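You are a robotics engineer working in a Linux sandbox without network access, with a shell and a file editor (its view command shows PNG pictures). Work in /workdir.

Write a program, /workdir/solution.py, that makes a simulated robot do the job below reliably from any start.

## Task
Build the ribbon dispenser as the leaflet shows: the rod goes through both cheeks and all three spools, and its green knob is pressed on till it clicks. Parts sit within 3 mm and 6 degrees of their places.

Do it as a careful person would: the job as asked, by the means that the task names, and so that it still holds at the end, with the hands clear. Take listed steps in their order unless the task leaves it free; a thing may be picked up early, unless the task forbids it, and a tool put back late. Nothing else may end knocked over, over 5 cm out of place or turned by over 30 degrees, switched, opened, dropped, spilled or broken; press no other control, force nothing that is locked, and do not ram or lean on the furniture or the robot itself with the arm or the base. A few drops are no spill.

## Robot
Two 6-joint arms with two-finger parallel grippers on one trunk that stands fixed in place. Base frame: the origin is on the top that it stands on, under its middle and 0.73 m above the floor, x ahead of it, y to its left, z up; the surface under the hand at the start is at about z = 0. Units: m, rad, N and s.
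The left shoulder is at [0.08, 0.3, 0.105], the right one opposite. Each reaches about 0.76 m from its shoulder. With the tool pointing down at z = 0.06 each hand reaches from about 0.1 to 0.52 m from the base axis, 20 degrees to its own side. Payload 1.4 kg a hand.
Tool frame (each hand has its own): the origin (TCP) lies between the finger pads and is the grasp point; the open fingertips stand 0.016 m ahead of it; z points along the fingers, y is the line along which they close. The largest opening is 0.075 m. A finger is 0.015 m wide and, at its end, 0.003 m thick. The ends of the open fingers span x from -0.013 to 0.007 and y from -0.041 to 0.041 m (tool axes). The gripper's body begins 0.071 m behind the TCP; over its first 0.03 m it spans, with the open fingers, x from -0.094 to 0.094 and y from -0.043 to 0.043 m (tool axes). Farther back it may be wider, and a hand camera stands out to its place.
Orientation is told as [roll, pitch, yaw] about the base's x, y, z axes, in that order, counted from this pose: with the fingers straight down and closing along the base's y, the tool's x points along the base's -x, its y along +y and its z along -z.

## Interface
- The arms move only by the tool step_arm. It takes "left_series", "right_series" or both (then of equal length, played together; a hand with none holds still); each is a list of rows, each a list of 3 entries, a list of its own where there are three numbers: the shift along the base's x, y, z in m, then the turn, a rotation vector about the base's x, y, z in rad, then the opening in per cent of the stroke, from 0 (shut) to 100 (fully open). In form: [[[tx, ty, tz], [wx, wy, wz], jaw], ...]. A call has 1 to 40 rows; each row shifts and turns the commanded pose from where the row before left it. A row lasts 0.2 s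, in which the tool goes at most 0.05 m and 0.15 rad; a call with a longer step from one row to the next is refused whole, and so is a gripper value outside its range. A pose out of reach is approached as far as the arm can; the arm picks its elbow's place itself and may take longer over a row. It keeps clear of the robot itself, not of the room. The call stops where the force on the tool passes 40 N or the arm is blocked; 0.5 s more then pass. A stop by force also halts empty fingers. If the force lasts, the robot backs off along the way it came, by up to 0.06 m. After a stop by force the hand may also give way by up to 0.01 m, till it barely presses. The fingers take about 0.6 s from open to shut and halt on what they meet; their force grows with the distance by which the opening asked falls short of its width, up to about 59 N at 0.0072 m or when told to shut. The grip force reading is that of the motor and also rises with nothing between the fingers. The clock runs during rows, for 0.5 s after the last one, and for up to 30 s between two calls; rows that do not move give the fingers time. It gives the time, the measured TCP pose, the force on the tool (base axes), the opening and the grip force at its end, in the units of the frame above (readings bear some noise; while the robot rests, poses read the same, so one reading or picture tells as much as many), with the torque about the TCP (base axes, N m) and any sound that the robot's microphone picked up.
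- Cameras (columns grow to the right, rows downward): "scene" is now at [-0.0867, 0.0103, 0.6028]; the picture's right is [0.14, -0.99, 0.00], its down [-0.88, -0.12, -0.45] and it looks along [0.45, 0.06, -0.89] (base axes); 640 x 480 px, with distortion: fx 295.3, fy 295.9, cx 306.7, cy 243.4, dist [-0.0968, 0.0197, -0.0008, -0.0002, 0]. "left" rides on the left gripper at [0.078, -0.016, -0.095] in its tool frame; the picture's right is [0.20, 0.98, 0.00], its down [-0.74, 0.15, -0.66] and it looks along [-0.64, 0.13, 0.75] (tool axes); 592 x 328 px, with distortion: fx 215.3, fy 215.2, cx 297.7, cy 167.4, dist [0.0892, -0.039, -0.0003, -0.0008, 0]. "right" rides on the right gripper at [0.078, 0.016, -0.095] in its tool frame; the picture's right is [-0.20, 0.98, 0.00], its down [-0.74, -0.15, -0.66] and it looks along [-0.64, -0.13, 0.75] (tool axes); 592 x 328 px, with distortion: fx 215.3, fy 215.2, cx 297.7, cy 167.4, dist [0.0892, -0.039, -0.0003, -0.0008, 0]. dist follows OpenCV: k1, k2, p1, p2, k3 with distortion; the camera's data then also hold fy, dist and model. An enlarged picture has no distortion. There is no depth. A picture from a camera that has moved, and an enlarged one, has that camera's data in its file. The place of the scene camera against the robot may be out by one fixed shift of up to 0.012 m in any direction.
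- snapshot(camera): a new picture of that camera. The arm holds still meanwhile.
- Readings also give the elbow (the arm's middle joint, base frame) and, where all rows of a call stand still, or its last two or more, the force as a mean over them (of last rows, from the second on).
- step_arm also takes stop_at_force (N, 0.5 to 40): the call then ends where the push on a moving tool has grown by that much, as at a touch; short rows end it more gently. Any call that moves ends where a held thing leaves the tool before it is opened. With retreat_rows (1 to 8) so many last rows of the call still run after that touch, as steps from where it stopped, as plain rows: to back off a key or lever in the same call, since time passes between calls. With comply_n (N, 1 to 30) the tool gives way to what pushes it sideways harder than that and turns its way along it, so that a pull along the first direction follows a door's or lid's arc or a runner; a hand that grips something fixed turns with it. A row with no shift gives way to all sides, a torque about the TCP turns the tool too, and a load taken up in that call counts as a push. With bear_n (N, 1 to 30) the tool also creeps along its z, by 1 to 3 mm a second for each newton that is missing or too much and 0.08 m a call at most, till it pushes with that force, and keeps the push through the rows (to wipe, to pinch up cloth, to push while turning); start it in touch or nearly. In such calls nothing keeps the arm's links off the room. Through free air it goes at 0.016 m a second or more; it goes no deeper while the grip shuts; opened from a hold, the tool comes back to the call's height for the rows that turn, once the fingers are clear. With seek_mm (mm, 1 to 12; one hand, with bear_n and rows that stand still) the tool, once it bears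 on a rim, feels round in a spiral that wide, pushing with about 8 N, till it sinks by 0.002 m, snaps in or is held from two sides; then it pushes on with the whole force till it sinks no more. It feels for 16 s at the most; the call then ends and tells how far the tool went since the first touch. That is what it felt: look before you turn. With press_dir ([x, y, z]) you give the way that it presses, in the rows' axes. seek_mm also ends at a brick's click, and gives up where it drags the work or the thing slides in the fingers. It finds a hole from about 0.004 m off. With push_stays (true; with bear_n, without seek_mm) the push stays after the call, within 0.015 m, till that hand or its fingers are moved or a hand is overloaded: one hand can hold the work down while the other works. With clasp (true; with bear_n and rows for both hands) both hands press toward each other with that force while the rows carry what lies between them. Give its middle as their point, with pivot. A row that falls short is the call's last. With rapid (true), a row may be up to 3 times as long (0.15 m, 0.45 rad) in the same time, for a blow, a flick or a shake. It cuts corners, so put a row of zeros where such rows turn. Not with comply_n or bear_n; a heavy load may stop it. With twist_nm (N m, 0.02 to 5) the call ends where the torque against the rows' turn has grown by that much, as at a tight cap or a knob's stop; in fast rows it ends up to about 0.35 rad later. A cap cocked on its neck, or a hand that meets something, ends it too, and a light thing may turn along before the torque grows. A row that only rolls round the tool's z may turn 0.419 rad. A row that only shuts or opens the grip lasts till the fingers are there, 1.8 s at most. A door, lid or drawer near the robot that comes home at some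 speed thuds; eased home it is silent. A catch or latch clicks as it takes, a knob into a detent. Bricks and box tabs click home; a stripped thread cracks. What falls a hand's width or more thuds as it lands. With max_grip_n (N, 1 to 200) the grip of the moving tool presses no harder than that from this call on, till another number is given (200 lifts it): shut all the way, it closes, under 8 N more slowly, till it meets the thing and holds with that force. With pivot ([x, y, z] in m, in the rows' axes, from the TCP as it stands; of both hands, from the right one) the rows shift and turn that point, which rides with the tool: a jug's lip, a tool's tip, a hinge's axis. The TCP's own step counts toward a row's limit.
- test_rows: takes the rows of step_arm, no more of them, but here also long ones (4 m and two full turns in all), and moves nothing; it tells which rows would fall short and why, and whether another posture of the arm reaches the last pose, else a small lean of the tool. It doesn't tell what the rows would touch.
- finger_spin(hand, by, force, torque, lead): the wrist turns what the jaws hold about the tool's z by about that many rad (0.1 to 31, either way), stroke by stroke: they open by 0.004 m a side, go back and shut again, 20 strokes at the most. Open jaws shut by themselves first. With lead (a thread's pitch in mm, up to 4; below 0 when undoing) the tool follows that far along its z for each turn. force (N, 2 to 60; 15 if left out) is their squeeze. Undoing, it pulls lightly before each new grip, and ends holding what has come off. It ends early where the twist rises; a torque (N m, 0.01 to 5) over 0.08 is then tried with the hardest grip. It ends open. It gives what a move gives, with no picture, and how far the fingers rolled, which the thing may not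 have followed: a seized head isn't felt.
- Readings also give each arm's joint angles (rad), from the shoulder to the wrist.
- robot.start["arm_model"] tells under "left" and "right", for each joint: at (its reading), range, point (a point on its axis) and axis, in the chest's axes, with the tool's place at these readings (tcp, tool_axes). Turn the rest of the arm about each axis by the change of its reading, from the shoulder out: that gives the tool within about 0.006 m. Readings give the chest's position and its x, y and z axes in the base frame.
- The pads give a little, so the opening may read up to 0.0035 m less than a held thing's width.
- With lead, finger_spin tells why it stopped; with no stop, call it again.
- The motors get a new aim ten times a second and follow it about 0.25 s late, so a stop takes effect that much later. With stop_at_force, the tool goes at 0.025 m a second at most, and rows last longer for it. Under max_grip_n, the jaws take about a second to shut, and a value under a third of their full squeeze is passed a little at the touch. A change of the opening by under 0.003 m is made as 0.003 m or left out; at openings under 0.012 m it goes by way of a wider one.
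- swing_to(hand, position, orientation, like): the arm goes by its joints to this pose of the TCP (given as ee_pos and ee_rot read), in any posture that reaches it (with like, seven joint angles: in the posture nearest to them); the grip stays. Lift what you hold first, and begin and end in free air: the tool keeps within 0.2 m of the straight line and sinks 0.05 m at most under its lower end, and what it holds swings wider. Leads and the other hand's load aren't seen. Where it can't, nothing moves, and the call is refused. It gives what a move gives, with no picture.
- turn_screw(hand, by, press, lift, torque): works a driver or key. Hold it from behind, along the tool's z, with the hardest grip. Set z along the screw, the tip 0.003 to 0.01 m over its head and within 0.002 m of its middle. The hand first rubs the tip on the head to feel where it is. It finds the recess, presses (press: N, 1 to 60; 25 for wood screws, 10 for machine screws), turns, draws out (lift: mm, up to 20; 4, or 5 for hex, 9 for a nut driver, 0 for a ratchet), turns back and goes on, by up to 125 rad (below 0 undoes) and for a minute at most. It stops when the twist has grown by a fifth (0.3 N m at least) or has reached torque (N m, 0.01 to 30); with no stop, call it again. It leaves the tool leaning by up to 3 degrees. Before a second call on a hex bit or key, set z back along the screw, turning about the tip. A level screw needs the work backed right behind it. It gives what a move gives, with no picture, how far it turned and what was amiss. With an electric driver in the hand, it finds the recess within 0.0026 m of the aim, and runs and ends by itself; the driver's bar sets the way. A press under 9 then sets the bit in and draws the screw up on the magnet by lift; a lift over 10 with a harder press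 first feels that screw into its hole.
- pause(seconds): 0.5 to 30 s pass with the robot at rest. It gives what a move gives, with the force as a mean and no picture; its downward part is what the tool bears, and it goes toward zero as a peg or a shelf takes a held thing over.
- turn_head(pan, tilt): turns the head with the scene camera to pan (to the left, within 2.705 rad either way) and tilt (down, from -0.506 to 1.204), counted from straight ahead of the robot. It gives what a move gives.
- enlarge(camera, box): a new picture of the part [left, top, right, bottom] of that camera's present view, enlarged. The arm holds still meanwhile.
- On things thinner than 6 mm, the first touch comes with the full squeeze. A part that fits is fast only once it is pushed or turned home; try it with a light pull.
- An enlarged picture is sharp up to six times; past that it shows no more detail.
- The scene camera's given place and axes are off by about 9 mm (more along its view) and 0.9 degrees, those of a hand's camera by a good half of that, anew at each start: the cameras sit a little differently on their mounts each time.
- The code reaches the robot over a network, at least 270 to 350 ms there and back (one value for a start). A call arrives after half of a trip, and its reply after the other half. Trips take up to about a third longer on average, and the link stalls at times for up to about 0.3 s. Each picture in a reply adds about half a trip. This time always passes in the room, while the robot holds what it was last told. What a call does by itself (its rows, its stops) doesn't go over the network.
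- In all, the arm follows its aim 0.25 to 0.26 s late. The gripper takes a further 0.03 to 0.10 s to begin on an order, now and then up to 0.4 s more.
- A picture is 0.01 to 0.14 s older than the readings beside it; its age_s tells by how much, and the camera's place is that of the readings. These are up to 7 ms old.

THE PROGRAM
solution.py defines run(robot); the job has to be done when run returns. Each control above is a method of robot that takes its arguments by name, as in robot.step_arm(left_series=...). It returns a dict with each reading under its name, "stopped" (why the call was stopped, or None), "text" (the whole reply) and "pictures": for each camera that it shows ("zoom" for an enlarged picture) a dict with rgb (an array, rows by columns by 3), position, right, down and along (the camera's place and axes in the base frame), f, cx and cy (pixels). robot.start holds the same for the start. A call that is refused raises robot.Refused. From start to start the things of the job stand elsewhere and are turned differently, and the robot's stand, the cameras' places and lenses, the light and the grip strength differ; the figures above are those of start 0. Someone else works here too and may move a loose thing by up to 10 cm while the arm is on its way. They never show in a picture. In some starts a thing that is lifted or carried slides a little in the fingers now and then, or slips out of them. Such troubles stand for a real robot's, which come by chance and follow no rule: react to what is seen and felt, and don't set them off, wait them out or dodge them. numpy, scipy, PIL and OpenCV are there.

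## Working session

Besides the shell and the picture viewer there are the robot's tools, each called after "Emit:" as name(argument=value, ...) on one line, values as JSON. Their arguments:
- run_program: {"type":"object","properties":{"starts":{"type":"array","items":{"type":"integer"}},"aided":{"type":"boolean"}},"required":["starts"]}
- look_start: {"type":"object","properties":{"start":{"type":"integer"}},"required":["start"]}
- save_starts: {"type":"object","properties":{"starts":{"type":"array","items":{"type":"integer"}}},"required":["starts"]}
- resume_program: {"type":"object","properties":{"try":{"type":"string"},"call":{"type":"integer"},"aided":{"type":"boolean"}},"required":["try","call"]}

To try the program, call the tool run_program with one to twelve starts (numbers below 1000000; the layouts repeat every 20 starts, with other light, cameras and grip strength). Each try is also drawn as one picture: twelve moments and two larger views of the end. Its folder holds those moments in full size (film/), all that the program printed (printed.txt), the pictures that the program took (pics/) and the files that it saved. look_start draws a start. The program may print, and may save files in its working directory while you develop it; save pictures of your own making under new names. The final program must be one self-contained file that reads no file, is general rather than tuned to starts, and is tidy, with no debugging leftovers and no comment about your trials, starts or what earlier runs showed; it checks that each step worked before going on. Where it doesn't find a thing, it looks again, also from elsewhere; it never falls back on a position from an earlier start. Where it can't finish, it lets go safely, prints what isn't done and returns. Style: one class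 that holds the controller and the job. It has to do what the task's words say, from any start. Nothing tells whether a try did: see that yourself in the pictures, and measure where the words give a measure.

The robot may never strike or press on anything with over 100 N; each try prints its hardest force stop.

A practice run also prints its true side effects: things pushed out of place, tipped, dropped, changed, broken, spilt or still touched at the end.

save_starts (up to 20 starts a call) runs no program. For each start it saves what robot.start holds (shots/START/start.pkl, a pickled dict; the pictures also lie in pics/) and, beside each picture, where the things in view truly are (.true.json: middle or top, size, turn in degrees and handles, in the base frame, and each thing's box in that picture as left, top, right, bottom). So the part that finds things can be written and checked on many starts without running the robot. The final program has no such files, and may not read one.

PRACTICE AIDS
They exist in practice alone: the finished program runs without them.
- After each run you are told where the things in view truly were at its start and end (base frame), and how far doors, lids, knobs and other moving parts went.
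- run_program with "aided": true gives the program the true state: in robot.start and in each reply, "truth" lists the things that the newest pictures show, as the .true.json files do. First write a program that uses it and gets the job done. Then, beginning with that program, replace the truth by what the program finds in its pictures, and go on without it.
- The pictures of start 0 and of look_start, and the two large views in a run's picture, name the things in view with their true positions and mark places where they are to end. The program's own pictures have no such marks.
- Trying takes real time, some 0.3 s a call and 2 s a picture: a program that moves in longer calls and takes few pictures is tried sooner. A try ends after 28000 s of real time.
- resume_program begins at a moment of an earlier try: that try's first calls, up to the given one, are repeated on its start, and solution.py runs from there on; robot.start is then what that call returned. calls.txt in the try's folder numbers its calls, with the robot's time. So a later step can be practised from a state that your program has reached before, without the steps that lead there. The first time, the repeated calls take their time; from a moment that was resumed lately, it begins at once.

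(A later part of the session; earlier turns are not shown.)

```bash
cd /workdir && cat src/d_find.py src/e_arms.py src/f_plan.py
```

```text
# ---------------------------------------------------------------- finding things on the table

CELL = 4 * MM
MAP_LOW, MAP_HIGH = np.array([-0.08, -0.6]), np.array([0.6, 0.56])


def table_cells(height):
    """A grid of points over the table, with rows along x and columns along y."""
    xs, ys = (np.arange(low, high, CELL) for low, high in zip(MAP_LOW, MAP_HIGH))
    return grid(xs, ys, [height]).reshape(len(xs), len(ys), 3)


def table_map(view, image, height):
    """An image of the view resampled onto the table's grid."""
    pixels = project(view, table_cells(height)).astype(np.float32)
    return cv2.remap(np.ascontiguousarray(image), pixels[..., 0], pixels[..., 1], cv2.INTER_LINEAR)


def table_room(view):
    """For each cell of the table's grid, how far it is from anything that is not bare table."""
    bare = table_map(view, layer(view, 0.7)[1][..., COLOURS.index("table")], 0.0) > 0.3
    return cv2.distanceTransform(cv2.medianBlur(bare.astype(np.uint8), 3), cv2.DIST_L2, 5) * CELL


def peaks(heat, least, apart, count):
    """The cells of a map's peaks, the highest first."""
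    heat = heat.copy()
    for _ in range(count):
        cell = np.unravel_index(heat.argmax(), heat.shape)
        if heat[cell] > least:
            yield cell
        cv2.circle(heat, (int(cell[1]), int(cell[0])), apart, 0, -1)


def board_guesses(view, name):
    """Likely poses of a wooden board: rectangles of its size that are not table, with table round them."""
    tone, like = layer(view, 0.7)
    wood, table = like[..., COLOURS.index("wood")], like[..., COLOURS.index("table")]
    if name == "base":
        wood = wood * (0.6 + 0.4 * ramp(tone[..., 1], 0.33, 0.45))
    on_it = {"rod rest": ["green"], "rack": []}.get(name, list(SPOOLS))
    filled = np.max([wood] + [like[..., COLOURS.index(colour)] for colour in on_it], 0)
    filled, table = (table_map(view, image, 0.012) for image in (filled, table))
    half = np.array(BOARDS[name]) * MM
    offsets = np.stack(np.meshgrid(*[np.arange(-33, 34) * CELL] * 2, indexing="ij"), -1)
    yaws = np.arange(0, 180, 7.5) * DEG
    scores = []
    for yaw in yaws:
        beyond = (np.abs(offsets @ rot(Z * yaw)[:2, :2]) - half).max(-1)
        inner, rim = (mask / mask.sum() for mask in (beyond < 0, (beyond > 0.005) & (beyond < 0.02)))
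        scores.append(cv2.filter2D(filled, -1, inner) ** 2 * cv2.filter2D(table, -1, rim))
    best, which = np.max(scores, 0), np.argmax(scores, 0)
    return [frame([*(MAP_LOW + CELL * np.array(cell)), 0], rot(Z * yaws[which[cell]])) for cell in peaks(best, 0.08, 12, 5)]


def part_guesses(view, before, name, last, scene):
    """Likely places of a loose part: where its colour has newly turned up, the nearer to its last place the better."""
    colour, size = {"rod": ("black", 24), "knob": ("green", 24)}.get(name, ("wood" if name in CHEEKS else name, 54))
    tone, like = layer(view, 0.7)
    fresh = ramp(contrast(tone - layer(before, 0.7)[0]), 0.1, 0.3) * like[..., COLOURS.index(colour)]
    cells, eye = table_cells(0.02), where(view.camera)[:3, 3]
    covered = cast(eye, unit(cells - eye).reshape(-1, 3), [thing for thing in scene if thing.name not in BOARDS])[0] < 2
    fresh = table_map(view, fresh, 0.02) * ~covered.reshape(cells.shape[:2])
    heat = cv2.GaussianBlur(fresh, (0, 0), size * MM / 3 / CELL) / (1 + np.square((cells - last)[..., :2] / 0.15).sum(-1))
    return [cells[cell] for cell in peaks(heat, 0.02, 9, 8)]


def resting_turns(name):
    """The ways in which a loose part can lie."""
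    if name in CHEEKS:
        ways = [(Y * 90, 360, 15), (X * 102, 360, 15), (X * 0, 180, 15)]
    elif name in SPOOLS:
        ways = [(Y * 0, 180, 15), (Y * 30, 360, 30), (Y * 60, 360, 45), (Y * 90, 1, 1)]
    elif name == "knob":
        ways = [(Y * 0, 360, 20), (Y * 90, 1, 1), (Y * -90, 1, 1)]
    else:
        ways = [(Y * -2.6, 360, 2)]
    return [rot(Z * yaw * DEG) @ rot(lean * DEG) for lean, most, step in ways for yaw in range(0, most, step)]


def ground(thing, eye, scene):
    """Slides a thing along the line of sight to where it rests on the table or on other things."""
    sight, others = thing.local[:3, 3] - eye, [other for other in scene if other is not thing]
    points = apply(thing.local, thing.shape.edges[::3, :3])
    for rise in np.arange(0, 60) * MM - points[:, 2].min():
        if clearance(points + sight * rise / sight[2], others) > -1.5 * MM:
            break
    thing.local = thing.expected = nudge(thing.local, np.r_[sight * rise / sight[2], 0, 0, 0])


def fit_loose(view, thing, scene, spot):
    """Tries a loose part round a spot in all ways in which it can lie; gives how much the best fit shows, and its pose."""
    camera, starts, fits = where(view.camera), [], []
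    scale = view.focal[0] / apply(inverse(camera), spot)[2]
    shifts = grid(*[np.linspace(-1, 1, 33) * (24, 12)[thing.name == "rod"] * MM] * 2)
    for backdrop in ("other", "wood"):
        matches = []
        for turn in resting_turns(thing.name):
            attach(thing, None, frame(spot, turn), TUMBLED)
            edges = weighted(visible_edges(view, [thing], [thing], 3 * MM * scale, 200, 0.4))
            edges.sides[edges.sides == 0] = COLOURS.index(backdrop)
            scores = edge_score(view, edges.pixels + scale * shifts[:, None], edges, 1.5)
            matches.append((scores.max(), frame(spot + camera[:3, :2] @ shifts[scores.argmax()], turn)))
        starts += [pose for _, pose in sorted(matches, key=lambda match: -match[0])[:10]]
    for seed, thing.local in enumerate(starts):
        ground(thing, camera[:3, 3], scene)
        search([view], [thing], scene, thing, TUMBLED / (1, 3)[thing.name == "rod"], seed=seed)
        for _ in range(2):
            ground(thing, camera[:3, 3], scene)
            refine([view], [thing], scene, free=[thing])
        fits.append((thing.seen * thing.count / (thing.count + 15), thing.local))
    note("   loose", thing.name, np.array([fit[0] for fit in fits]))
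    return max(fits, key=lambda fit: fit[0])


# ---------------------------------------------------------------- arms

HANDS = ("left", "right")
CAMERAS = ("scene", *HANDS)
JOINTS = [0, 1, 3, 4, 5, 6]
STROKE = 0.075
STIFFNESS = np.array([80, 80, 80, 10, 10, 10])     # of the joints, N m / rad


def other_hand(hand):
    return HANDS[hand == "left"]


def tool_axes(yaw, tilt):
    """Fingers down, then leant away from the hand's camera by tilt, then turned about the vertical (degrees)."""
    return rot(Z * yaw * DEG) @ rot(-Y * tilt * DEG) @ DOWN


def arm_model(model, chest):
    return SimpleNamespace(rest=np.array(model["at"])[JOINTS], limits=np.array(model["range"])[JOINTS],
                           points=np.array(model["point"])[JOINTS] + chest, axes=unit(np.array(model["axis"])[JOINTS]),
                           tool=frame(np.array(model["tcp"]) + chest, rot(rotvec(np.array(model["tool_axes"]).T))))


def forward(arm, angles):
    """Tool poses, Jacobians and joint places for rows of joint angles."""
    moved = np.tile(np.eye(4), (len(angles), 1, 1))
    points, axes = [], []
    for point, axis, turn in zip(arm.points, arm.axes, (angles - arm.rest).T):
        points.append(moved[:, :3, :3] @ point + moved[:, :3, 3])
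        axes.append(moved[:, :3, :3] @ axis)
        joint = np.tile(np.eye(4), (len(angles), 1, 1))
        joint[:, :3, :3] = rot(turn[:, None] * axis)
        joint[:, :3, 3] = point - joint[:, :3, :3] @ point
        moved = moved @ joint
    tool, points, axes = moved @ arm.tool, np.stack(points, 1), np.stack(axes, 1)
    return tool, np.concatenate([np.cross(axes, tool[:, None, :3, 3] - points), axes], 2).transpose(0, 2, 1), points


def solve_arm(arm, poses):
    """Joint angles for tool poses, and how far each set stays inside its limits (below 0: out of reach)."""
    poses = np.reshape(poses, (-1, 4, 4))
    wrists = poses[:, :3, :3] @ apply(inverse(arm.tool), arm.points[4]) + poses[:, :3, 3]
    bearing = heading((wrists - arm.points[0]).T) - heading(arm.points[4] - arm.points[0])
    angles = np.tile(arm.rest, (len(poses), 1))
    angles[:, 0] += bearing * np.sign(arm.axes[0, 2])
    left_over = forward(arm, angles)[0][:, :3, :3].transpose(0, 2, 1) @ poses[:, :3, :3]
    roll = np.arctan2(left_over[:, 1, 0] - left_over[:, 0, 1], left_over[:, 0, 0] + left_over[:, 1, 1])
    angles[:, 5] += roll * np.sign(arm.axes[5] @ arm.tool[:3, 2])
    for _ in range(16):
        tool, jacobian, _ = forward(arm, angles)
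        miss = np.c_[poses[:, :3, 3] - tool[:, :3, 3], rotvec(poses[:, :3, :3] @ tool[:, :3, :3].transpose(0, 2, 1))]
        if np.abs(miss).max() < 1e-5:
            break
        across = jacobian.transpose(0, 2, 1)
        step = np.linalg.solve(across @ jacobian + 1e-5 * np.eye(6), across @ miss[..., None])[..., 0]
        angles += step * np.minimum(1, 0.4 / (np.abs(step).max(1, keepdims=True) + 1e-9))
    angles[:, 5] = wrap(angles[:, 5])
    margin = np.minimum(angles - arm.limits[:, 0], arm.limits[:, 1] - angles).min(1)
    margin = np.min([margin, angles[:, 2] - 0.3, angles[:, 1] + 0.78], 0)
    return angles, np.where(np.abs(miss).max(1) < 1e-3, margin, -1.0)


def arm_shape(arm, angles):
    """Shoulder, upper arm and forearm in the world's frame."""
    points = forward(arm, angles[None])[2][0] / MM
    points = [points[0] * [1, 1, 0], *points[1:5]]
    ball = 34 * np.vstack([np.eye(3), -np.eye(3)]) @ rot(Z * (heading(points[3] - points[0]) + np.pi / 4)).T
    return union(*[solid(np.vstack([a + ball, b + ball]), "other", False) for a, b in zip(points, points[1:])])


def clearance(points, scene):
    """How near any of these points comes to the table or to a thing."""
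    nearest = points[:, 2].min()
    for thing in scene:
        local = apply(inverse(where(thing)), points)
        for part in thing.shape.solids:
            near = local[np.linalg.norm(local - part.middle, axis=1) < part.radius + max(nearest, 0)]
            if len(near):
                nearest = min(nearest, (near @ part.planes[:, :3].T + part.planes[:, 3]).max(1).min())
    return nearest


# ---------------------------------------------------------------- where parts wait and where they go

ON_TABLE = slack((3, 3, 0.2), (0.1, 0.1, 2))
SHIFTED = slack((10, 10, 0), (0, 0, 5))
IN_SLOT = slack(0.4, (0.7, 2, 0.7))
IN_BAY = slack(0.5, (0, 1, 1))
IN_TROUGH = slack((5, 1, 1), (0, 2, 2))
IN_HOLES = slack((3, 0.5, 0.5), (0, 0.3, 0.3))
ROD_GUIDED = slack((0.15, 0.5, 0.5), (0, 0.7, 0.2))
LOOSE = slack(3, 3)
TUMBLED = slack(3, 10)
MOST_SAG = slack((5, 5, 12), 1.5)
WAITING = {"cheek 1": ("rack", (26, 0, 15 + HOLE), IN_SLOT), "cheek 2": ("rack", (-26, 0, 15 + HOLE), IN_SLOT),
           "red": ("spool rest", (56, 0, 36), IN_TROUGH), "yellow": ("spool rest", (-60, 0, 36), IN_TROUGH),
           "blue": ("spool rest", (-4, 0, 36), IN_TROUGH), "rod": ("rod rest", (79.5, 26, 22.5), IN_TROUGH),
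           "knob": ("rod rest", (-70, -24, 22), IN_TROUGH)}
PLACES = {"cheek 1": -SLOT, "cheek 2": SLOT, **{colour: bay * MM for colour, (_, bay) in SPOOLS.items()},
          "rod": 0.081, "knob": -0.083}
WORK_SPOT, WORK_YAW = np.array([0.22, 0.02]), -90 * DEG
HOVER = 0.035
HOLES = ((75, 63), (54, 42), (23, 11), (-14, -26), (-57, -69))     # the rod's tip before and behind each (mm)
PECKS = ((0, 0), (0, 0), (0, -1.3), (0, 1.3), (-1.3, 0), (1.3, 0), (0, -2.8), (0, 2.8), (-2.8, 0), (2.8, 0))


def raised(pose, height):
    return nudge(pose, [0, 0, height, 0, 0, 0])


def grips(name):
    """Ways to hold a part: the tool's pose in the part's frame. The final ones serve to fit the part."""
    def family(yaws, tilts, spot, pad, width, final, cost=0.0):
        return [SimpleNamespace(pose=frame((spot - tool_axes(yaw, tilt) @ pad) * MM, tool_axes(yaw, tilt)), cost=cost,
                                width=width * MM, opening=min((width + 22) * MM, STROKE), final=final,
                                tilt=35 * (final and name in ("rod", "knob")))
                for yaw in yaws for tilt in tilts]
    faces, sides = (90, -90), (0, 180)
    if name == "base":
        return family(sides, (0, 15), (0, 0, PLATE + 3), (3, 0, 16), 54, True)
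    if name in CHEEKS:
        return family(faces, (-10, 0, 10, 20, 30), (0, 0, 12), (-3, 0, 3), 8, True)
    if name in SPOOLS:
        return family(faces, (0,), (0, 0, 15), (-2, 0, 0), SPOOLS[name][0], True)
    if name == "rod":
        return family((180,), (35,), (2, 0, 0), (1, 0, 8), 24, True) + \
            family(sides, (-20, 0, 20, 35), (-30, 0, 0), (0, 0, 11), 10, False)
    return family((0,), (35,), (-1, 0, 0), (2, 0, 10), 24, True) + \
        family(faces, (-15, 0, 20, 35), (0, 0, 0), (0, 0, 10), 22, False) + \
        family(sides, (-15, 0, 20), (0, 0, 0), (0, 0, 10), 24, False)


def equivalents(name, pose):
    """The poses in which a part looks the same."""
    if name in CHEEKS:
        return [pose, pose @ frame(axes=rot(Z * np.pi))]
    if name == "base":
        return [pose]
    turns = [pose @ frame(axes=rot(X * turn)) for turn in np.arange(0, 360, 10) * DEG]
    return turns + [turn @ frame(axes=rot(Z * np.pi)) for turn in turns] * (name in SPOOLS)


def holder_places(name):
    """Poses on the holders in which a part lies still."""
    holder, place, _ = WAITING[name]
    places = [(holder, place, 0)]
    if name == "knob":
        places += [("rack", (x, 0, 26.2), yaw) for x in (-26, 26) for yaw in (90, -90)]
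    return [(holder, frame(np.array(place) * MM, rot(Z * yaw * DEG))) for holder, place, yaw in places]


def table_places(name):
    """Poses on the bare table from which a part may suit a hand, the handiest first."""
    if name == "rod":
        handy, height, turns = (0.3, -0.2), 12, [rot(Z * yaw * DEG) @ rot(-Y * 2.6 * DEG) for yaw in (-105, -135, -80)]
    elif name == "knob":
        handy, height, turns = (0.33, 0.05), 12, [rot(Z * yaw * DEG) for yaw in (-70, -40, -100)]
    else:
        handy, height = (0.28, 0), SPOOLS[name][0] / 2 if name in SPOOLS else 4
        turns = [rot(Z * yaw * DEG) @ rot(Y * np.pi / 2) for yaw in ((110, -110, 180) if name in CHEEKS else (0,))]
    spots = grid(np.arange(0.12, 0.45, 0.03), np.arange(-0.4, 0.3, 0.03))
    spots = spots[np.argsort(np.linalg.norm((spots - handy) * [1, 0.6], axis=1))]
    return [frame((*spot, height * MM), turn) for spot in spots for turn in turns]


def hand_points(gap, camera):
    """Points spread through a hand, for testing what it would touch."""
    return np.vstack([(part.corners[:, None] * share + part.corners * (1 - share))[np.triu_indices(len(part.corners))]
                      for part in hand_shape(gap, camera).solids for share in (0.3, 0.7)])


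def board_gaps(spots, yaws, obstacles):
    """For the base at each spot and yaw, its distance to each obstacle (middle, yaw, half size, height)."""
    gaps = []
    for middle, yaw, half, _ in obstacles:
        offset, turn = spots - middle, yaws - yaw
        mixing = np.abs([np.cos(turn), np.sin(turn)])
        apart = [np.abs(offset[..., 0] * np.cos(along + k * np.pi / 2) + offset[..., 1] * np.sin(along + k * np.pi / 2))
                 - own[k] - other[0] * mixing[k] - other[1] * mixing[1 - k]
                 for along, own, other in ((yaws, np.array(BOARDS["base"]) * MM, half),
                                           (yaw, half, np.array(BOARDS["base"]) * MM)) for k in (0, 1)]
        gaps.append(np.max(np.broadcast_arrays(*apart), 0))
    return np.stack(gaps, -1)


def work_place(obstacles):
    """Where the base is free and lies across between the arms, with the knob's end on the left: x, y and yaw."""
    places = grid(np.arange(0.13, 0.33, 0.005), np.arange(-0.08, 0.12, 0.005), WORK_YAW + np.arange(-20, 21, 5) * DEG)
    room = board_gaps(places[:, :2], places[:, 2], obstacles).min(-1)
    cost = np.linalg.norm((places[:, :2] - WORK_SPOT) * [1, 1.5], axis=1) + 0.15 * np.abs(places[:, 2] - WORK_YAW)
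    return places[np.argmin(cost + 4 * np.maximum(0, 0.02 - room))]


def base_way(start, end, obstacles):
    """Places from start to end that keep the base off the obstacles, or else over the lowest; and their heights."""
    vias = grid(np.arange(0.1, 0.34, 0.02), np.arange(-0.16, 0.17, 0.02), [0, 0.15, 0.5], [0, 0.15, 0.5])
    turn = end[2] - start[2]
    stops = [np.broadcast_to(start, (len(vias), 3)), np.c_[vias[:, :2], start[2] + turn * vias[:, 2]],
             np.c_[vias[:, :2], end[2] - turn * vias[:, 3]], np.broadcast_to(end, (len(vias), 3))]
    ways = np.concatenate([np.linspace(a, b, 13, axis=1)[:, 1:] for a, b in zip(stops, stops[1:])], 1)
    gaps = board_gaps(ways[..., :2], ways[..., 2], obstacles)
    tops = np.array([obstacle[3] for obstacle in obstacles])
    length = np.linalg.norm(vias[:, :2] - start[:2], axis=1) + np.linalg.norm(vias[:, :2] - end[:2], axis=1)
    best = np.argmin((ramp(gaps, 0.025, -0.01) ** 2 * tops).sum((1, 2)) + 0.1 * length)
    return ways[best], ((gaps[best] < 0.008) * tops).max(-1)
```

```bash
cd /workdir && sed -n 1,330p src/g_control.py
```

```text
# ---------------------------------------------------------------- the robot at work

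class DispenserBuilder:
    """Keeps a model of the hands and the parts, fits it to what the cameras see and moves by it."""

    def __init__(self, robot):
        self.robot, self.reading = robot, robot.start
        self.shapes, self.things = all_shapes(), {}
        self.hands, self.cameras, self.clicked = {}, {}, False
        for name in HANDS:
            hand = self.hands[name] = body(name + " hand", None, None, self.read_pose(name), slack(8, 3))
            hand.arm = arm_model(robot.start["arm_model"][name], robot.start["chest position"])
            hand.links = body(name + " arm", None, None, frame(), slack(0, 0))
            hand.errors, hand.opening, hand.load, hand.grip = np.zeros(9), STROKE, None, None
            hand.command, hand.sag, hand.push, hand.side = hand.local, np.zeros(6), np.zeros(3), np.sign(hand.local[1, 3])
        for name, picture in robot.start["pictures"].items():
            camera = self.cameras[name] = body(name, None, self.hands.get(name), camera_pose(picture), slack(0, 0))
            camera.picture, camera.table = picture, table_colour(picture["rgb"])
        shoulders = [hand.arm.points[0] for hand in self.hands.values()]
        self.stand = body("stand", stand_shape(shoulders), None, frame(), slack(0, 0))
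        self.follow_readings()

    # ------------------------------------------------------------ readings and motion

    def read_pose(self, hand):
        axes = Rotation.from_euler("xyz", self.reading[hand + "_ee_rot"]).as_matrix() @ DOWN
        return frame(self.reading[hand + "_ee_pos"], axes)

    def angles(self, hand):
        return np.array(self.reading[hand + "_joint angles"])[JOINTS]

    def gap(self, hand):
        return self.reading[hand + "_finger_gap"]

    def error_effect(self, hand, angles):
        """How offsets of the six joints and of the arm's foot move the tool away from its reading."""
        return np.c_[forward(self.hands[hand].arm, angles[None])[1][0], np.eye(6, 3)]

    def follow_readings(self):
        for name, hand in self.hands.items():
            error = self.error_effect(name, self.angles(name)) @ hand.errors
            hand.local = hand.expected = nudge(self.read_pose(name), error)
            hand.shape = hand_shape(self.gap(name), self.cameras[name].local)
            hand.links.shape = arm_shape(hand.arm, self.angles(name))

    def learn_errors(self):
        for name, hand in self.hands.items():
            effect = self.error_effect(name, self.angles(name))
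            spread = effect * np.r_[[1.0 * DEG] * 6, [2 * MM] * 3] ** 2
            hand.errors = hand.errors + spread.T @ np.linalg.solve(spread @ effect.T, twist_to(hand.expected, hand.local))
            note("   hand", name, show(twist_to(hand.expected, hand.local)), "error", show(twist_to(self.read_pose(name), hand.local)), self.angles(name).tolist()) if not np.allclose(hand.expected, hand.local) else None
            hand.expected = hand.local

    def aims(self, hand, poses):
        """The commands at which the tool truly comes to rest in these poses, pushing with the hand's set force."""
        gripper, read = self.hands[hand], poses
        for _ in range(3):
            angles, margin = solve_arm(gripper.arm, read)
            angles[margin < -0.3] = self.angles(hand)
            read = [nudge(pose, -self.error_effect(hand, row) @ gripper.errors) for pose, row in zip(poses, angles)]
        free, jacobian, _ = forward(gripper.arm, angles)
        angles = np.clip(angles + gripper.push @ jacobian[:, :3] / STIFFNESS, *(gripper.arm.limits + [0.04, -0.04]).T)
        strained = forward(gripper.arm, angles)[0]
        return [nudge(pose, twist_to(a, b) - gripper.sag) for pose, a, b in zip(read, free, strained)]

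    def commands(self, hand, path, pace, shake):
        """Commands that lead through these poses at pace metres a row; a fading shake frees the joints' friction."""
        poses = [self.hands[hand].command]
        for goal in self.aims(hand, path) if path else []:
            last, twist = poses[-1], twist_to(poses[-1], goal)
            count = 1 + int(max(np.linalg.norm(twist[:3]) / pace, np.linalg.norm(twist[3:]) / min(0.14, 12 * pace)))
            poses += [nudge(last, twist * (k + 1) / count) for k in range(count)]
        if shake:
            poses += poses[-1:] * 5
            quiver = self.error_effect(hand, self.angles(hand))[:, :6] @ [1, 1, -1, 1, 1, 1] * shake
            sizes = [(-1) ** k * min(k, 1, (len(poses) - 1 - k) / 5) for k in range(len(poses))]
            poses = [nudge(pose, size * quiver) for pose, size in zip(poses, sizes)]
        return poses

    def move(self, paths, pace=0.03, shake=0.0, **options):
        """Leads one hand or both along their paths; tells whether they went all the way."""
        series = {}
        for name, path in paths.items():
            hand, poses = self.hands[name], self.commands(name, path, pace, shake)
            steps = [twist_to(*pair).tolist() for pair in zip(poses, poses[1:] or poses)]
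            series[name + "_series"] = [[step[:3], step[3:], float(100 * hand.opening / STROKE)] for step in steps]
            hand.command = poses[-1]
        length = max(map(len, series.values()))
        for rows in series.values():
            rows += [[[0, 0, 0], [0, 0, 0], rows[-1][2]]] * (length - len(rows))
        for first in range(0, length, 40):
            self.reading = self.robot.step_arm(**{key: rows[first:first + 40] for key, rows in series.items()}, **options)
            short = self.reading["stopped"] or "out of reach" in self.reading["text"]
            if short:
                for name in paths:
                    self.hands[name].command = self.read_pose(name)
                break
        self.follow_readings()
        return not short

    def route(self, hand, goal, height=0.115):
        """Up, over by the joints at a safe height, and down to the goal."""
        arm, start = self.hands[hand].arm, self.hands[hand].local
        ends = []
        for pose in (start, goal):
            lifts = np.linspace(max(height - pose[2, 3], 0), 0, 8)
            angles, margin = solve_arm(arm, [raised(pose, lift) for lift in lifts])
            ends.append(angles[np.argmax(np.minimum(margin, 0.03))])
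        count = 2 + int(np.abs(ends[1] - ends[0]).max() / 0.13)
        return [*forward(arm, np.linspace(*ends, count))[0], goal]

    def park(self, *hands):
        paths = {}
        for hand in hands:
            side = self.hands[hand].side
            goal = frame(self.hands[hand].arm.points[0] * [1, 1, 0] + [0.15, 0.11 * side, 0.13], tool_axes(10 * side, 0))
            if np.linalg.norm(twist_to(self.hands[hand].local, goal)[:3]) > 0.02:
                paths[hand] = self.route(hand, goal)
        if paths:
            self.move(paths, 0.045)

    def watch(self, hand):
        """Brings a free hand to where its camera looks along the base from that hand's end."""
        gripper, middle = self.hands[hand], where(self.things["base"])[:3, 3]
        busy = np.clip((self.hands[other_hand(hand)].local[1, 3] - middle[1]) * gripper.side, 0, 0.08)
        spot = np.array([max(middle[0], 0.27), middle[1] + (0.21 + busy) * gripper.side, 0.115])
        goal = frame(spot, tool_axes(heading(middle - spot) / DEG, 25))
        gripper.opening = STROKE
        if np.linalg.norm(twist_to(gripper.local, goal)[:3]) > 0.03:
            self.go(hand, self.route(hand, goal), 0.04)

    # ------------------------------------------------------------ looking

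    def scene(self):
        robot = [part for hand in self.hands.values() for part in (hand, hand.links)]
        return [*self.things.values(), *robot, self.stand]

    def view(self, camera, points=None, margin=0.015):
        """A new picture, enlarged round the points if there are any."""
        if points is None:
            picture = self.robot.snapshot(camera=camera)["pictures"][camera]
        else:
            box = zoom_box(self.cameras[camera], points, margin)
            picture = self.robot.enlarge(camera=camera, box=box)["pictures"]["zoom"]
        return make_view(picture, self.cameras[camera])

    def calibrate(self):
        """Finds how the hands' cameras sit by their own fingers, and the scene camera by the plates under the arms."""
        scene_camera = self.cameras["scene"]
        self.robot.turn_head(pan=0.0, tilt=float(88 * DEG - np.arctan(235 / scene_camera.picture["f"])))
        self.park(*HANDS)
        picture = self.robot.snapshot(camera="scene")["pictures"]["scene"]
        scene_camera.table = table_colour(picture["rgb"])
        attach(scene_camera, None, camera_pose(picture), slack(10, 0.6))
        views = [make_view(picture, scene_camera)]
        search(views, [self.stand], [self.stand], scene_camera, slack(12, 0.5), (5, 3, 2))
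        refine(views, [self.stand], [self.stand], (10, 6, 4))
        ends = self.stand.shape.edges[:, :3]
        self.stand.views = [self.view("scene", ends[side * ends[:, 1] > 0], 0.03) for side in (1, -1)]
        refine(self.stand.views, [self.stand], [self.stand], (20, 10, 5, 3))
        for name, hand in self.hands.items():
            camera = self.cameras[name]
            camera.slack = slack(4, 0.3)
            views = [self.view(name, apply(hand.local, [[0, -0.05, 0], [0, 0.05, 0]]), 0.025)]
            search(views, [hand], [hand], camera, camera.slack)
            refine(views, [hand], [hand])
            attach(camera, hand, where(camera), slack(0, 0))

    def family(self, root):
        return [thing for thing in self.things.values() if rides_on(thing, root)]

    def fit_board(self, board, guess, turns, view):
        """Fits a board, with what it bears, from a guess turned in each way; tells how much the best fit shows."""
        family, fits = self.family(board), []
        for turn in [*turns, turns[0]]:
            for thing in family:
                thing.local = thing.expected
            board.local = guess @ frame(axes=rot(Z * turn * DEG))
            search([view], family, self.scene(), board, SHIFTED)
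            board.expected = board.local
            refine([view], family, self.scene(), free=family)
            fits.append((np.mean([thing.seen for thing in family]), [thing.local for thing in family]))
            if fits[-1][0] == max(fit[0] for fit in fits):
                guess = board.local @ frame(axes=rot(-Z * turn * DEG))
        share, places = max(fits, key=lambda fit: fit[0])
        for thing, place in zip(family, places):
            thing.local = place
        board.expected = board.local
        note("try", board.name, np.array([f[0] for f in fits]), versus(board))
        return share

    def find_board(self, name, overview):
        """Looks for a board on the whole table; gives the enlarged view in which it was found."""
        board = self.things[name]
        others = [where(self.things[other])[:3, 3] for other in BOARDS if other in self.things and other != name]
        for guess in board_guesses(overview, name):
            if any(np.linalg.norm(guess[:3, 3] - other) < 0.05 for other in others):
                continue
            board.local = guess
            view = self.view("scene", np.vstack([corners(thing) for thing in self.family(board)]), 0.025)
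            if self.fit_board(board, guess, (0, 90 if name == "rack" else 180), view) > 0.45:
                return view
        raise RuntimeError(f"the {name} is not in sight")

    def survey(self):
        """Finds the base and the holders with their parts, then fixes the scene camera's place by all of them."""
        overview, views = self.view("scene"), list(self.stand.views)
        for name in BOARDS:
            board = self.things[name] = body(name, self.shapes[name], None, frame(), ON_TABLE)
            for part, (holder, place, play) in WAITING.items():
                if holder == name:
                    self.things[part] = body(part, self.shapes[part], board, frame(np.array(place) * MM), play)
            views.append(self.find_board(name, overview))
        refine(views, [self.stand, *self.things.values()], self.scene(), (5, 4, 3, 2.5))
        for thing in [self.cameras["scene"], *(self.things[name] for name in BOARDS)]:
            thing.expected = thing.local
        self.cameras["scene"].slack = slack(0, 0)

    def look(self, cameras, root, *held):
        """Fits a thing with all that it bears, the held parts and the hands whose cameras are used to new pictures."""
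        standing, scene = self.family(root), self.scene()
        things = standing + list(held)
        views = [self.view(camera, np.vstack([corners(thing) for thing in things])) for camera in cameras]
        hands = [view.camera.parent for view in views if view.camera.parent is not None]
        for view in views:
            mover = view.camera.parent or root
            spreads = [3 * root.slack] * 2 if mover is root else [mover.slack / 2, mover.slack] * 3
            lock_on([view], standing, scene, mover, spreads)
            found, due = np.sum([thing.seen_by[view.camera.name] for thing in standing], 0)
            if found < 0.35 * due - 10:
                note(fit_report([view], standing, scene))
                self.follow_readings()
                raise RuntimeError(f"the {root.name} is not where it was")
        for load in held:
            lock_on(views, [load], scene, load, [load.slack, 2.5 * load.slack] * 2)
            load.expected = load.local
        refine(views, things, scene, (4, 3, 2.5), things + hands)
        note(fit_report(views, things, scene))
        self.learn_errors()
        if root.name in BOARDS:
            root.local = frame(root.local[:3, 3] * [1, 1, 0], rot(Z * heading(root.local[:3, 0])))
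        root.expected = root.local

    # ------------------------------------------------------------ handling parts

    def easiest(self, hand, name, poses, grip, opening):
        """Of these poses of a part, the one at which the hand best manages this grip: its cost and its index."""
        arm, tools = self.hands[hand].arm, np.array(poses) @ grip.pose
        lean, tilt = np.arcsin(np.abs(tools[:, 2, 1]).clip(0, 1)) / DEG, np.arctan2(-tools[:, 2, 0], -tools[:, 2, 2]) / DEG
        upright = np.flatnonzero((lean < 25) & (np.abs(tilt) < 62))
        if not len(upright):
            return np.inf, None
        both = [raised(tool, lift) for tool in tools[upright] for lift in (0, HOVER)]
        margin = solve_arm(arm, both)[1].reshape(-1, 2).min(1)
        cost = np.abs(tilt[upright] - grip.tilt) / 40 + lean[upright] / 15 + 2 * ramp(margin, 0.35, 0.05) ** 2
        others = [thing for thing in self.things.values() if not rides_on(thing, self.things[name])] + [self.stand]
        for k in np.argsort(cost):
            if margin[k] > 0.06 and clearance(apply(tools[upright[k]], self.bulk(hand, opening)), others) > MM / 2:
                return cost[k] + grip.cost, upright[k]
        return np.inf, None

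    def bulk(self, hand, opening):
        if (hand, opening) not in self.shapes:
            self.shapes[hand, opening] = hand_points(opening, self.cameras[hand].local)
        return self.shapes[hand, opening]

    def best_carry(self, name, start, goal, hands, final):
        """The easiest hand and grip that take a part from one pose to another."""
        best = SimpleNamespace(cost=np.inf)
        starts, goals = equivalents(name, start), equivalents(name, goal)
        for hand in hands:
            for grip in grips(name):
                take, first = self.easiest(hand, name, starts, grip, grip.opening) if grip.final or not final else (np.inf, None)
                put, last = self.easiest(hand, name, goals, grip, grip.width + 0.005) if take < best.cost else (np.inf, None)
                if take + 2 * put < best.cost:
                    best = SimpleNamespace(cost=take + 2 * put, hand=hand, grip=grip, goal=goals[last],
                                           turn=inverse(start) @ starts[first])
        return best

    def go(self, hand, path, pace=0.03, **options):
        """Moves a hand and makes sure that it got there with its load."""
        arrived = self.move({hand: path}, pace, **options)
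        load = self.hands[hand].load
        if load is not None and self.gap(hand) < self.hands[hand].grip.width - 0.005:
            raise RuntimeError(f"the {load.name} has left the hand")
        if not arrived or path and np.linalg.norm(twist_to(self.hands[hand].local, path[-1])[:3]) > 0.02:
            raise RuntimeError(f"the {hand} hand did not get to its place")

    def settle(self, hand, pose, shake=0.014):
        """Brings a hand to rest and learns how far from its command it hangs."""
        self.go(hand, [pose], 0.006, shake=shake)
        sag = np.clip(twist_to(self.hands[hand].command, self.read_pose(hand)), -MOST_SAG, MOST_SAG)
        self.hands[hand].sag += (0.6 if shake else 0.45) * (sag - self.hands[hand].sag)
        note("   sag", show(self.hands[hand].sag), "miss", show(twist_to(pose, self.hands[hand].local)))

    def set_fingers(self, hand, opening, **options):
        self.hands[hand].opening = opening
        self.move({hand: []}, **options)

    def pick(self, name, carry, force):
        thing, hand, grip = self.things[name], self.hands[carry.hand], carry.grip
        root = lineage(thing)[-1]

        def aim():
            return where(thing) @ carry.turn @ grip.pose

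        hand.opening = STROKE
        self.go(carry.hand, self.route(carry.hand, raised(aim(), HOVER + 0.015)), 0.04)
        self.settle(carry.hand, raised(aim(), HOVER + 0.015))
        self.look(["scene", carry.hand], root)
        hand.opening, above = grip.opening, 4 * MM * (name == "knob")
        self.go(carry.hand, [raised(aim(), HOVER), raised(aim(), above)], 0.006)
        self.look([carry.hand], root)
        self.go(carry.hand, [raised(aim(), above)], 0.006, shake=0.009)
        if above:
            self.set_fingers(carry.hand, grip.width + 3 * MM)
            self.go(carry.hand, [aim()], 0.002, shake=0.004)
        self.set_fingers(carry.hand, 0, max_grip_n=force)
        if abs(self.gap(carry.hand) - grip.width + MM) > 4 * MM:
            raise RuntimeError(f"the fingers missed the {name}")
        held = inverse(hand.local) @ where(thing) @ carry.turn
        held = frame(axes=turn_between((held @ grip.pose)[:3, 1], Y)) @ held
        held[1, 3] -= (held @ grip.pose)[1, 3]
        closing = np.abs(grip.pose[:3, 1]) > 0.5
        turn = np.where(closing, 5, 0.7) * [name in (*CHEEKS, "base"), 1, 1]
        attach(thing, hand, hand.local @ held, slack(np.where(closing, 0.5, 3), turn))
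        hand.load, hand.grip = thing, grip
```

```bash
cd /workdir && sed -n 331,640p src/g_control.py
```

```text
    def tool_for(self, hand, pose):
        """The tool's pose that brings its load to this pose."""
        return pose @ inverse(self.hands[hand].load.local)

    def release(self, *hands):
        """Eases the hands off their loads, opens them a little and draws them up."""
        self.move({hand: [self.hands[hand].local] for hand in hands}, 0.004)
        for hand in hands:
            self.hands[hand].opening, self.hands[hand].load = min(self.gap(hand) + 0.008, STROKE), None
        self.move({hand: [] for hand in hands})
        self.move({hand: [raised(self.hands[hand].local, HOVER + 0.01)] for hand in hands}, 0.012)

    # ------------------------------------------------------------ the job

    def obstacles(self):
        found = [(np.zeros(2), 0.0, np.array([0.045, 0.045]), 0.3)]
        for name in ("rack", "spool rest", "rod rest"):
            board = self.things[name]
            top = max(corners(thing)[:, 2].max() for thing in self.family(board))
            found.append((board.local[:2, 3], heading(board.local[:3, 0]), np.array(BOARDS[name]) * MM, top))
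        return found

    def base_move(self, start, end, obstacles):
        """The hand, grip and way that bring the base to its work place, or as near it as one grip can."""
        best = SimpleNamespace(cost=np.inf)
        short = wrap(end[2] - start[2])
        for turn in (short, short - np.sign(short) * 2 * np.pi):
            way, tops = base_way(start, np.r_[end[:2], start[2] + turn], obstacles)
            lift = np.clip(tops[tops < 0.2].max(initial=0) + 0.012, 0.03, 0.085)
            poses = [frame((x, y, lift), rot(Z * yaw)) for x, y, yaw in [start, *way]]
            for hand in HANDS:
                for grip in grips("base"):
                    take, _ = self.easiest(hand, "base", [self.things["base"].local], grip, STROKE)
                    margin = np.minimum.accumulate(solve_arm(self.hands[hand].arm, np.array(poses) @ grip.pose)[1])
                    stops = np.flatnonzero((margin[1:] > 0.1) & ((tops == 0) | (np.arange(len(way)) == len(way) - 1)))
                    if not len(stops):
                        continue
                    last = stops[-1]
                    rest = np.abs(way[last] - way[-1]) @ [10, 10, 1]
                    cost = 0.1 * take + 10 * (rest > 1e-6) + rest + 0.3 * abs(turn) + 20 * lift - min(margin[last + 1], 0.4)
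                    if cost < best.cost:
                        best = SimpleNamespace(cost=cost, hand=hand, grip=grip, turn=frame(), poses=poses[:last + 2])
        return best

    def place_base(self):
        base = self.things["base"]
        for _ in range(4):
            obstacles = self.obstacles()
            start, end = np.r_[base.local[:2, 3], heading(base.local[:3, 0])], work_place(obstacles)
            if np.linalg.norm(end[:2] - start[:2]) < 0.015 and abs(wrap(end[2] - start[2])) < 8 * DEG:
                return
            carry = self.base_move(start, end, obstacles)
            if carry.cost == np.inf:
                break
            note("base", start, end, carry.hand, carry.cost, carry.poses[-1][:3, 3])
            self.park(*set(HANDS) - {carry.hand})
            self.pick("base", carry, 45)
            down = raised(carry.poses[-1], -carry.poses[-1][2, 3])
            path = [carry.poses[0], *carry.poses[:0:-2][::-1]]
            self.go(carry.hand, [self.tool_for(carry.hand, pose) for pose in path], 0.018)
            self.go(carry.hand, [self.tool_for(carry.hand, raised(down, -2 * MM))], 0.006)
            attach(base, None, down, ON_TABLE)
            self.release(carry.hand)
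            self.park(carry.hand)
            self.look(["scene"], base)
        raise RuntimeError("the base could not be brought between the arms")

    def in_base(self, name):
        return inverse(where(self.things["base"])) @ where(self.things[name])

    def stations(self, name):
        """Free places where a part can be put down, the best first: its holder there, if any, and its pose."""
        points = np.vstack([part.corners for part in self.shapes[name].solids])
        points = np.vstack([points, (points + points[::-1]) / 2])
        for holder, place in holder_places(name):
            others = [thing for thing in self.things.values() if thing.name not in (name, holder)]
            if clearance(apply(where(self.things[holder]) @ place, points), others) > 2 * MM:
                yield self.things[holder], where(self.things[holder]) @ place
        room = table_room(self.view("scene"))
        for pose in table_places(name):
            if room[tuple(((apply(pose, points)[:, :2] - MAP_LOW) / CELL).astype(int).T)].min() > 0.018:
                yield None, pose

    def lift(self, name, carry):
        self.park(other_hand(carry.hand))
        self.pick(name, carry, 200 if name in ("rod", "knob") else 40)
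        self.go(carry.hand, [raised(self.hands[carry.hand].local, 0.02)], 0.005)

    def set_down(self, hand, holder, pose):
        """Lowers the hand's load to a pose on a holder or on the table till it bears there, and lets it go."""
        load = self.hands[hand].load
        self.go(hand, self.route(hand, self.tool_for(hand, raised(pose, HOVER)), 0.13))
        self.settle(hand, self.tool_for(hand, raised(pose, HOVER - 0.01)))
        if holder is not None:
            place = inverse(where(holder)) @ pose
            self.look(["scene", hand], holder, load)
            pose = where(holder) @ place
        for up in np.arange(9, -16, -3) * MM:
            self.go(hand, [self.tool_for(hand, raised(pose, up))], 0.003)
            if where(load)[2, 3] > pose[2, 3] + up + 3 * MM:
                break
        attach(load, holder, pose, LOOSE if holder is None else IN_TROUGH)
        self.release(hand)

    def bring_near(self, name, goal, hands):
        """Puts a part where one of these hands can take it in a grip that suits its goal."""
        self.park(*HANDS)
        start, plans = where(self.things[name]), []
        for holder, pose in self.stations(name):
            onward = self.best_carry(name, pose, goal, hands, True)
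            carry = self.best_carry(name, start, pose, HANDS, False) if onward.cost < np.inf else onward
            if carry.cost < np.inf:
                plans.append((carry.cost + onward.cost + (holder is None) + 0.05 * len(plans), carry, holder))
            if len(plans) == 10:
                break
        if not plans:
            raise RuntimeError(f"the {name} is out of reach")
        _, carry, holder = min(plans, key=lambda plan: plan[0])
        note("station", name, carry.hand, holder and holder.name, carry.goal[:3, 3] / MM, carry.goal[:3, 0], np.array([plan[0] for plan in plans]))
        self.lift(name, carry)
        self.set_down(carry.hand, holder, carry.goal)

    def fetch(self, name, seat, hands):
        """Picks a part up in a grip that suits this pose in the base's frame; gives the hand and the pose."""
        base = self.things["base"]
        for _ in range(3):
            carry = self.best_carry(name, where(self.things[name]), where(base) @ seat, hands, True)
            if carry.cost < np.inf:
                note("carry", name, carry.hand, carry.cost)
                seat = inverse(where(base)) @ carry.goal
                self.lift(name, carry)
                return carry.hand, seat
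            self.bring_near(name, where(base) @ seat, hands)
        raise RuntimeError(f"the {name} cannot be taken in a grip that suits its place")

    def lower_cheek(self, hand, seat):
        """Sets one corner of the tab into the slot, feeling across for it, then rights the cheek and pushes it home."""
        corner = frame(np.array([0, 20, -HOLE - TAB]) * MM)
        goal, outward = where(self.things["base"]) @ seat @ corner, np.sign(seat[0, 3] * seat[0, 0])

        def poses(*stops):
            return [self.tool_for(hand, goal @ frame(np.array([x * outward, y, z]) * MM, rot(-X * lean * DEG))
                                  @ inverse(corner)) for x, y, z, lean in stops]

        self.go(hand, poses((1.5, -3, 28, 9)), 0.005)
        for across in (0.5, -1.2, 2, -2.5):
            self.go(hand, poses((across, -3, 14, 9), (across, -3, 5.5, 9)), 0.002, shake=0.008)
            note("   corner", show(twist_to(frame(), inverse(goal) @ where(self.hands[hand].load) @ corner)))
            if (inverse(goal) @ where(self.hands[hand].load) @ corner)[2, 3] < 8 * MM:
                break
        self.go(hand, poses((0, 3.5, 6, 9), (0, 3.5, 5, 3), (0, 3, 1, 1), (0, -2, -3, -1), (0, 0, -3, 0)), 0.0015, shake=0.008)

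    def fit_part(self, name):
        """Sets a cheek into its slot or a spool into its bay."""
        base = self.things["base"]
        hand, seat = self.fetch(name, frame((PLACES[name], 0, AXIS)), HANDS)
        self.go(hand, self.route(hand, self.tool_for(hand, raised(where(base) @ seat, HOVER + 0.005)), 0.14))
        self.watch(other_hand(hand))
        for _ in range(5):
            self.settle(hand, self.tool_for(hand, raised(where(base) @ seat, HOVER)))
            self.look(CAMERAS, base, self.things[name])
            if name in CHEEKS:
                self.lower_cheek(hand, seat)
            else:
                path = [self.tool_for(hand, raised(where(base) @ seat, up * MM)) for up in (25, -2.5)]
                self.go(hand, path, 0.003, shake=0.008)
            self.go(hand, [self.hands[hand].local], 0.004)
            self.look(CAMERAS, base, self.things[name])
            miss = twist_to(seat, self.in_base(name))
            note("SEAT", name, show(miss))
            if np.linalg.norm(miss[:3]) < 3 * MM and miss[2] < 1.5 * MM:
                attach(self.things[name], base, where(base) @ seat, IN_SLOT if name in CHEEKS else IN_BAY)
                return self.release(hand)
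        raise RuntimeError(f"the {name} does not go into its place")

    def rod_at(self, tip, aside=(0, 0)):
        """The right tool's pose that holds the rod's tip at this x and this far aside from the axis (mm).

        The head is kept a little high: the near cheek rises with it, where a low head would lever the tip up."""
        swing = rot(np.cross(-X, [0, aside[0], aside[1] - 1.5]) * MM / ROD)
        place = frame((tip * MM + ROD, 0, AXIS + 1.7 * MM), swing @ self.hands["right"].roll)
        return self.tool_for("right", where(self.things["base"]) @ place)

    def rod_tip(self):
        """Where the rod's tip is: along the dispenser's axis and off it (mm)."""
        return (apply(self.in_base("rod"), -ROD * X) - AXIS * Z) / MM

    def slide(self, hand, pose_at, start, end, aside):
        """Leads a hand along the dispenser's axis in short steps, so that it keeps its line."""
        for x in np.linspace(start, end, 2 + int(abs(end - start) / 3))[1:]:
            self.settle(hand, pose_at(x, aside), 0.0)

    def slide_rod(self, tip, aside=(0, 0), cameras=("scene", "left")):
        self.slide("right", self.rod_at, self.rod_tip()[0], tip, aside)
        self.look(cameras, self.things["base"], self.things["rod"])
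        note("TIP", tip, aside, self.rod_tip(), self.in_base("rod")[1:3, 0] / DEG, self.things["base"].local[:2, 3] / MM)
        return self.rod_tip()[0] < tip + 3.5

    def push_rod(self):
        """Pushes the rod in hole by hole; where it misses one, it draws back and tries again a little aside."""
        hand = self.hands["right"]
        for before, behind in HOLES:
            if self.rod_tip()[0] < behind:
                continue
            for aside in PECKS:
                if self.rod_tip()[0] > before + 2:
                    self.slide_rod(before, aside)
                sag = hand.sag.copy()
                if self.slide_rod(behind, aside):
                    break
                hand.sag = sag
                self.go("right", [self.rod_at(before + 8, aside)], 0.003)
            else:
                raise RuntimeError("the rod does not go through")
        self.slide_rod(-81)

    def thread_rod(self):
        base, rod = self.things["base"], self.things["rod"]
        _, seat = self.fetch("rod", frame((0.088 + ROD, 0, AXIS)), ["right"])
        self.hands["right"].roll = seat[:3, :3]
        self.go("right", self.route("right", self.rod_at(100), 0.09))
        self.hands["left"].opening = STROKE
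        beyond = frame(np.minimum(base.local[:3, 3] + [0.12, 0.02, 0.12], 0.38), tool_axes(-115, 35))
        self.go("left", self.route("left", beyond), 0.04)
        checkpoint(self, "rod held")
        for tip in (92, 83, 75):
            self.slide_rod(tip, cameras=CAMERAS)
        rod.slack = ROD_GUIDED
        self.push_rod()
        attach(rod, base, where(base) @ frame((PLACES["rod"] + 2 * MM, 0, ROD_HEIGHT)), IN_HOLES)
        self.release("right")

    def knob_at(self, depth, aside=(0, 0)):
        """The left tool's pose that holds the knob this deep on the rod's tip, and this far from the axis (mm)."""
        place = frame(np.array([self.rod_tip()[0] + depth - 11, *aside]) * MM + AXIS * Z, self.hands["left"].roll)
        return self.tool_for("left", where(self.things["base"]) @ place)

    def knob_depth(self):
        note("KNOB", apply(self.in_base("rod"), -ROD * X) / MM - [0, 0, AXIS / MM], apply(self.in_base("knob"), 11 * MM * X) / MM - [0, 0, AXIS / MM], self.in_base("knob")[1:3, 0] / DEG, self.things["base"].local[:2, 3] / MM)
        return apply(self.in_base("knob"), 11 * MM * X)[0] / MM - self.rod_tip()[0]

    def slip_knob_on(self):
        """Tries the knob's mouth on the rod's tip and round it till it slips on."""
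        hand, base, rod, knob = self.hands["left"], *(self.things[name] for name in ("base", "rod", "knob"))
        for aside in PECKS:
            self.settle("left", self.knob_at(-13, aside))
            self.look(["scene", "left"], base, rod, knob)
            self.slide("left", self.knob_at, self.knob_depth(), -4, aside)
            self.look(["scene", "left"], base, rod, knob)
            sag = hand.sag.copy()
            self.slide("left", self.knob_at, self.knob_depth(), 6, aside)
            if self.knob_depth() > 3:
                return
            hand.sag = sag
        raise RuntimeError("the knob does not find the rod's tip")

    def squeeze(self):
        """Presses the hands toward each other, harder and harder till the knob clicks, and keeps them in line."""
        along = where(self.things["base"])[:3, 0]
        goals = {name: hand.local for name, hand in self.hands.items()}
        sags = {name: hand.sag.copy() for name, hand in self.hands.items()}
        force, rise = 0.0, 2.0
        while force > 0 or rise > 0:
            force = max(force + rise, 0)
            for name, hand in self.hands.items():
                stray = twist_to(goals[name], hand.local)
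                ahead = np.r_[along * (stray[:3] @ along), 0, 0, 0]
                goals[name] = nudge(goals[name], ahead * (name == "left"))
                hand.sag, hand.push = hand.sag + 0.4 * (stray - ahead), along * force * hand.side
            pressed = self.move({name: [goal] for name, goal in goals.items()}, 0.005)
            note("PRESS", force, *[show(twist_to(goals[name], self.hands[name].local)) for name in HANDS])
            self.clicked |= any(sound in str(self.reading.get("heard")) for sound in ("snap", "click"))
            if self.clicked or force >= 30 or not pressed:
                force, rise = force * pressed, -4.0
        for name, hand in self.hands.items():
            hand.sag, hand.push = sags[name], np.zeros(3)

    def press_knob(self):
        base, rod, knob = (self.things[name] for name in ("base", "rod", "knob"))
        _, seat = self.fetch("knob", frame((PLACES["knob"] - 0.025, 0, AXIS)), ["left"])
        self.hands["left"].roll = seat[:3, :3]
        self.go("left", self.route("left", self.knob_at(-30)))
        self.pick("rod", self.best_carry("rod", where(rod), where(rod), ["right"], True), 200)
        rod.slack, short = ROD_GUIDED, self.in_base("rod")[0, 3] - PLACES["rod"] + MM
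        self.go("right", [nudge(self.hands["right"].local, np.r_[-short * where(base)[:3, 0], 0, 0, 0])], 0.002, shake=0.01)
        checkpoint(self, "both held")
        self.slip_knob_on()
        self.squeeze()
        if not self.clicked:
            raise RuntimeError("the knob does not click")
        for part in (rod, knob):
            attach(part, base, where(base) @ frame((PLACES[part.name] + MM, 0, ROD_HEIGHT)), IN_HOLES)
        self.release(*HANDS)

    def missing(self):
        return [name for name in PLACES if self.things[name].parent is not self.things["base"]]

    def build(self):
        self.place_base()
        for name in self.missing():
            checkpoint(self, name)
            if name == "rod":
                self.thread_rod()
            elif name == "knob":
                self.press_knob()
            else:
                self.fit_part(name)
```

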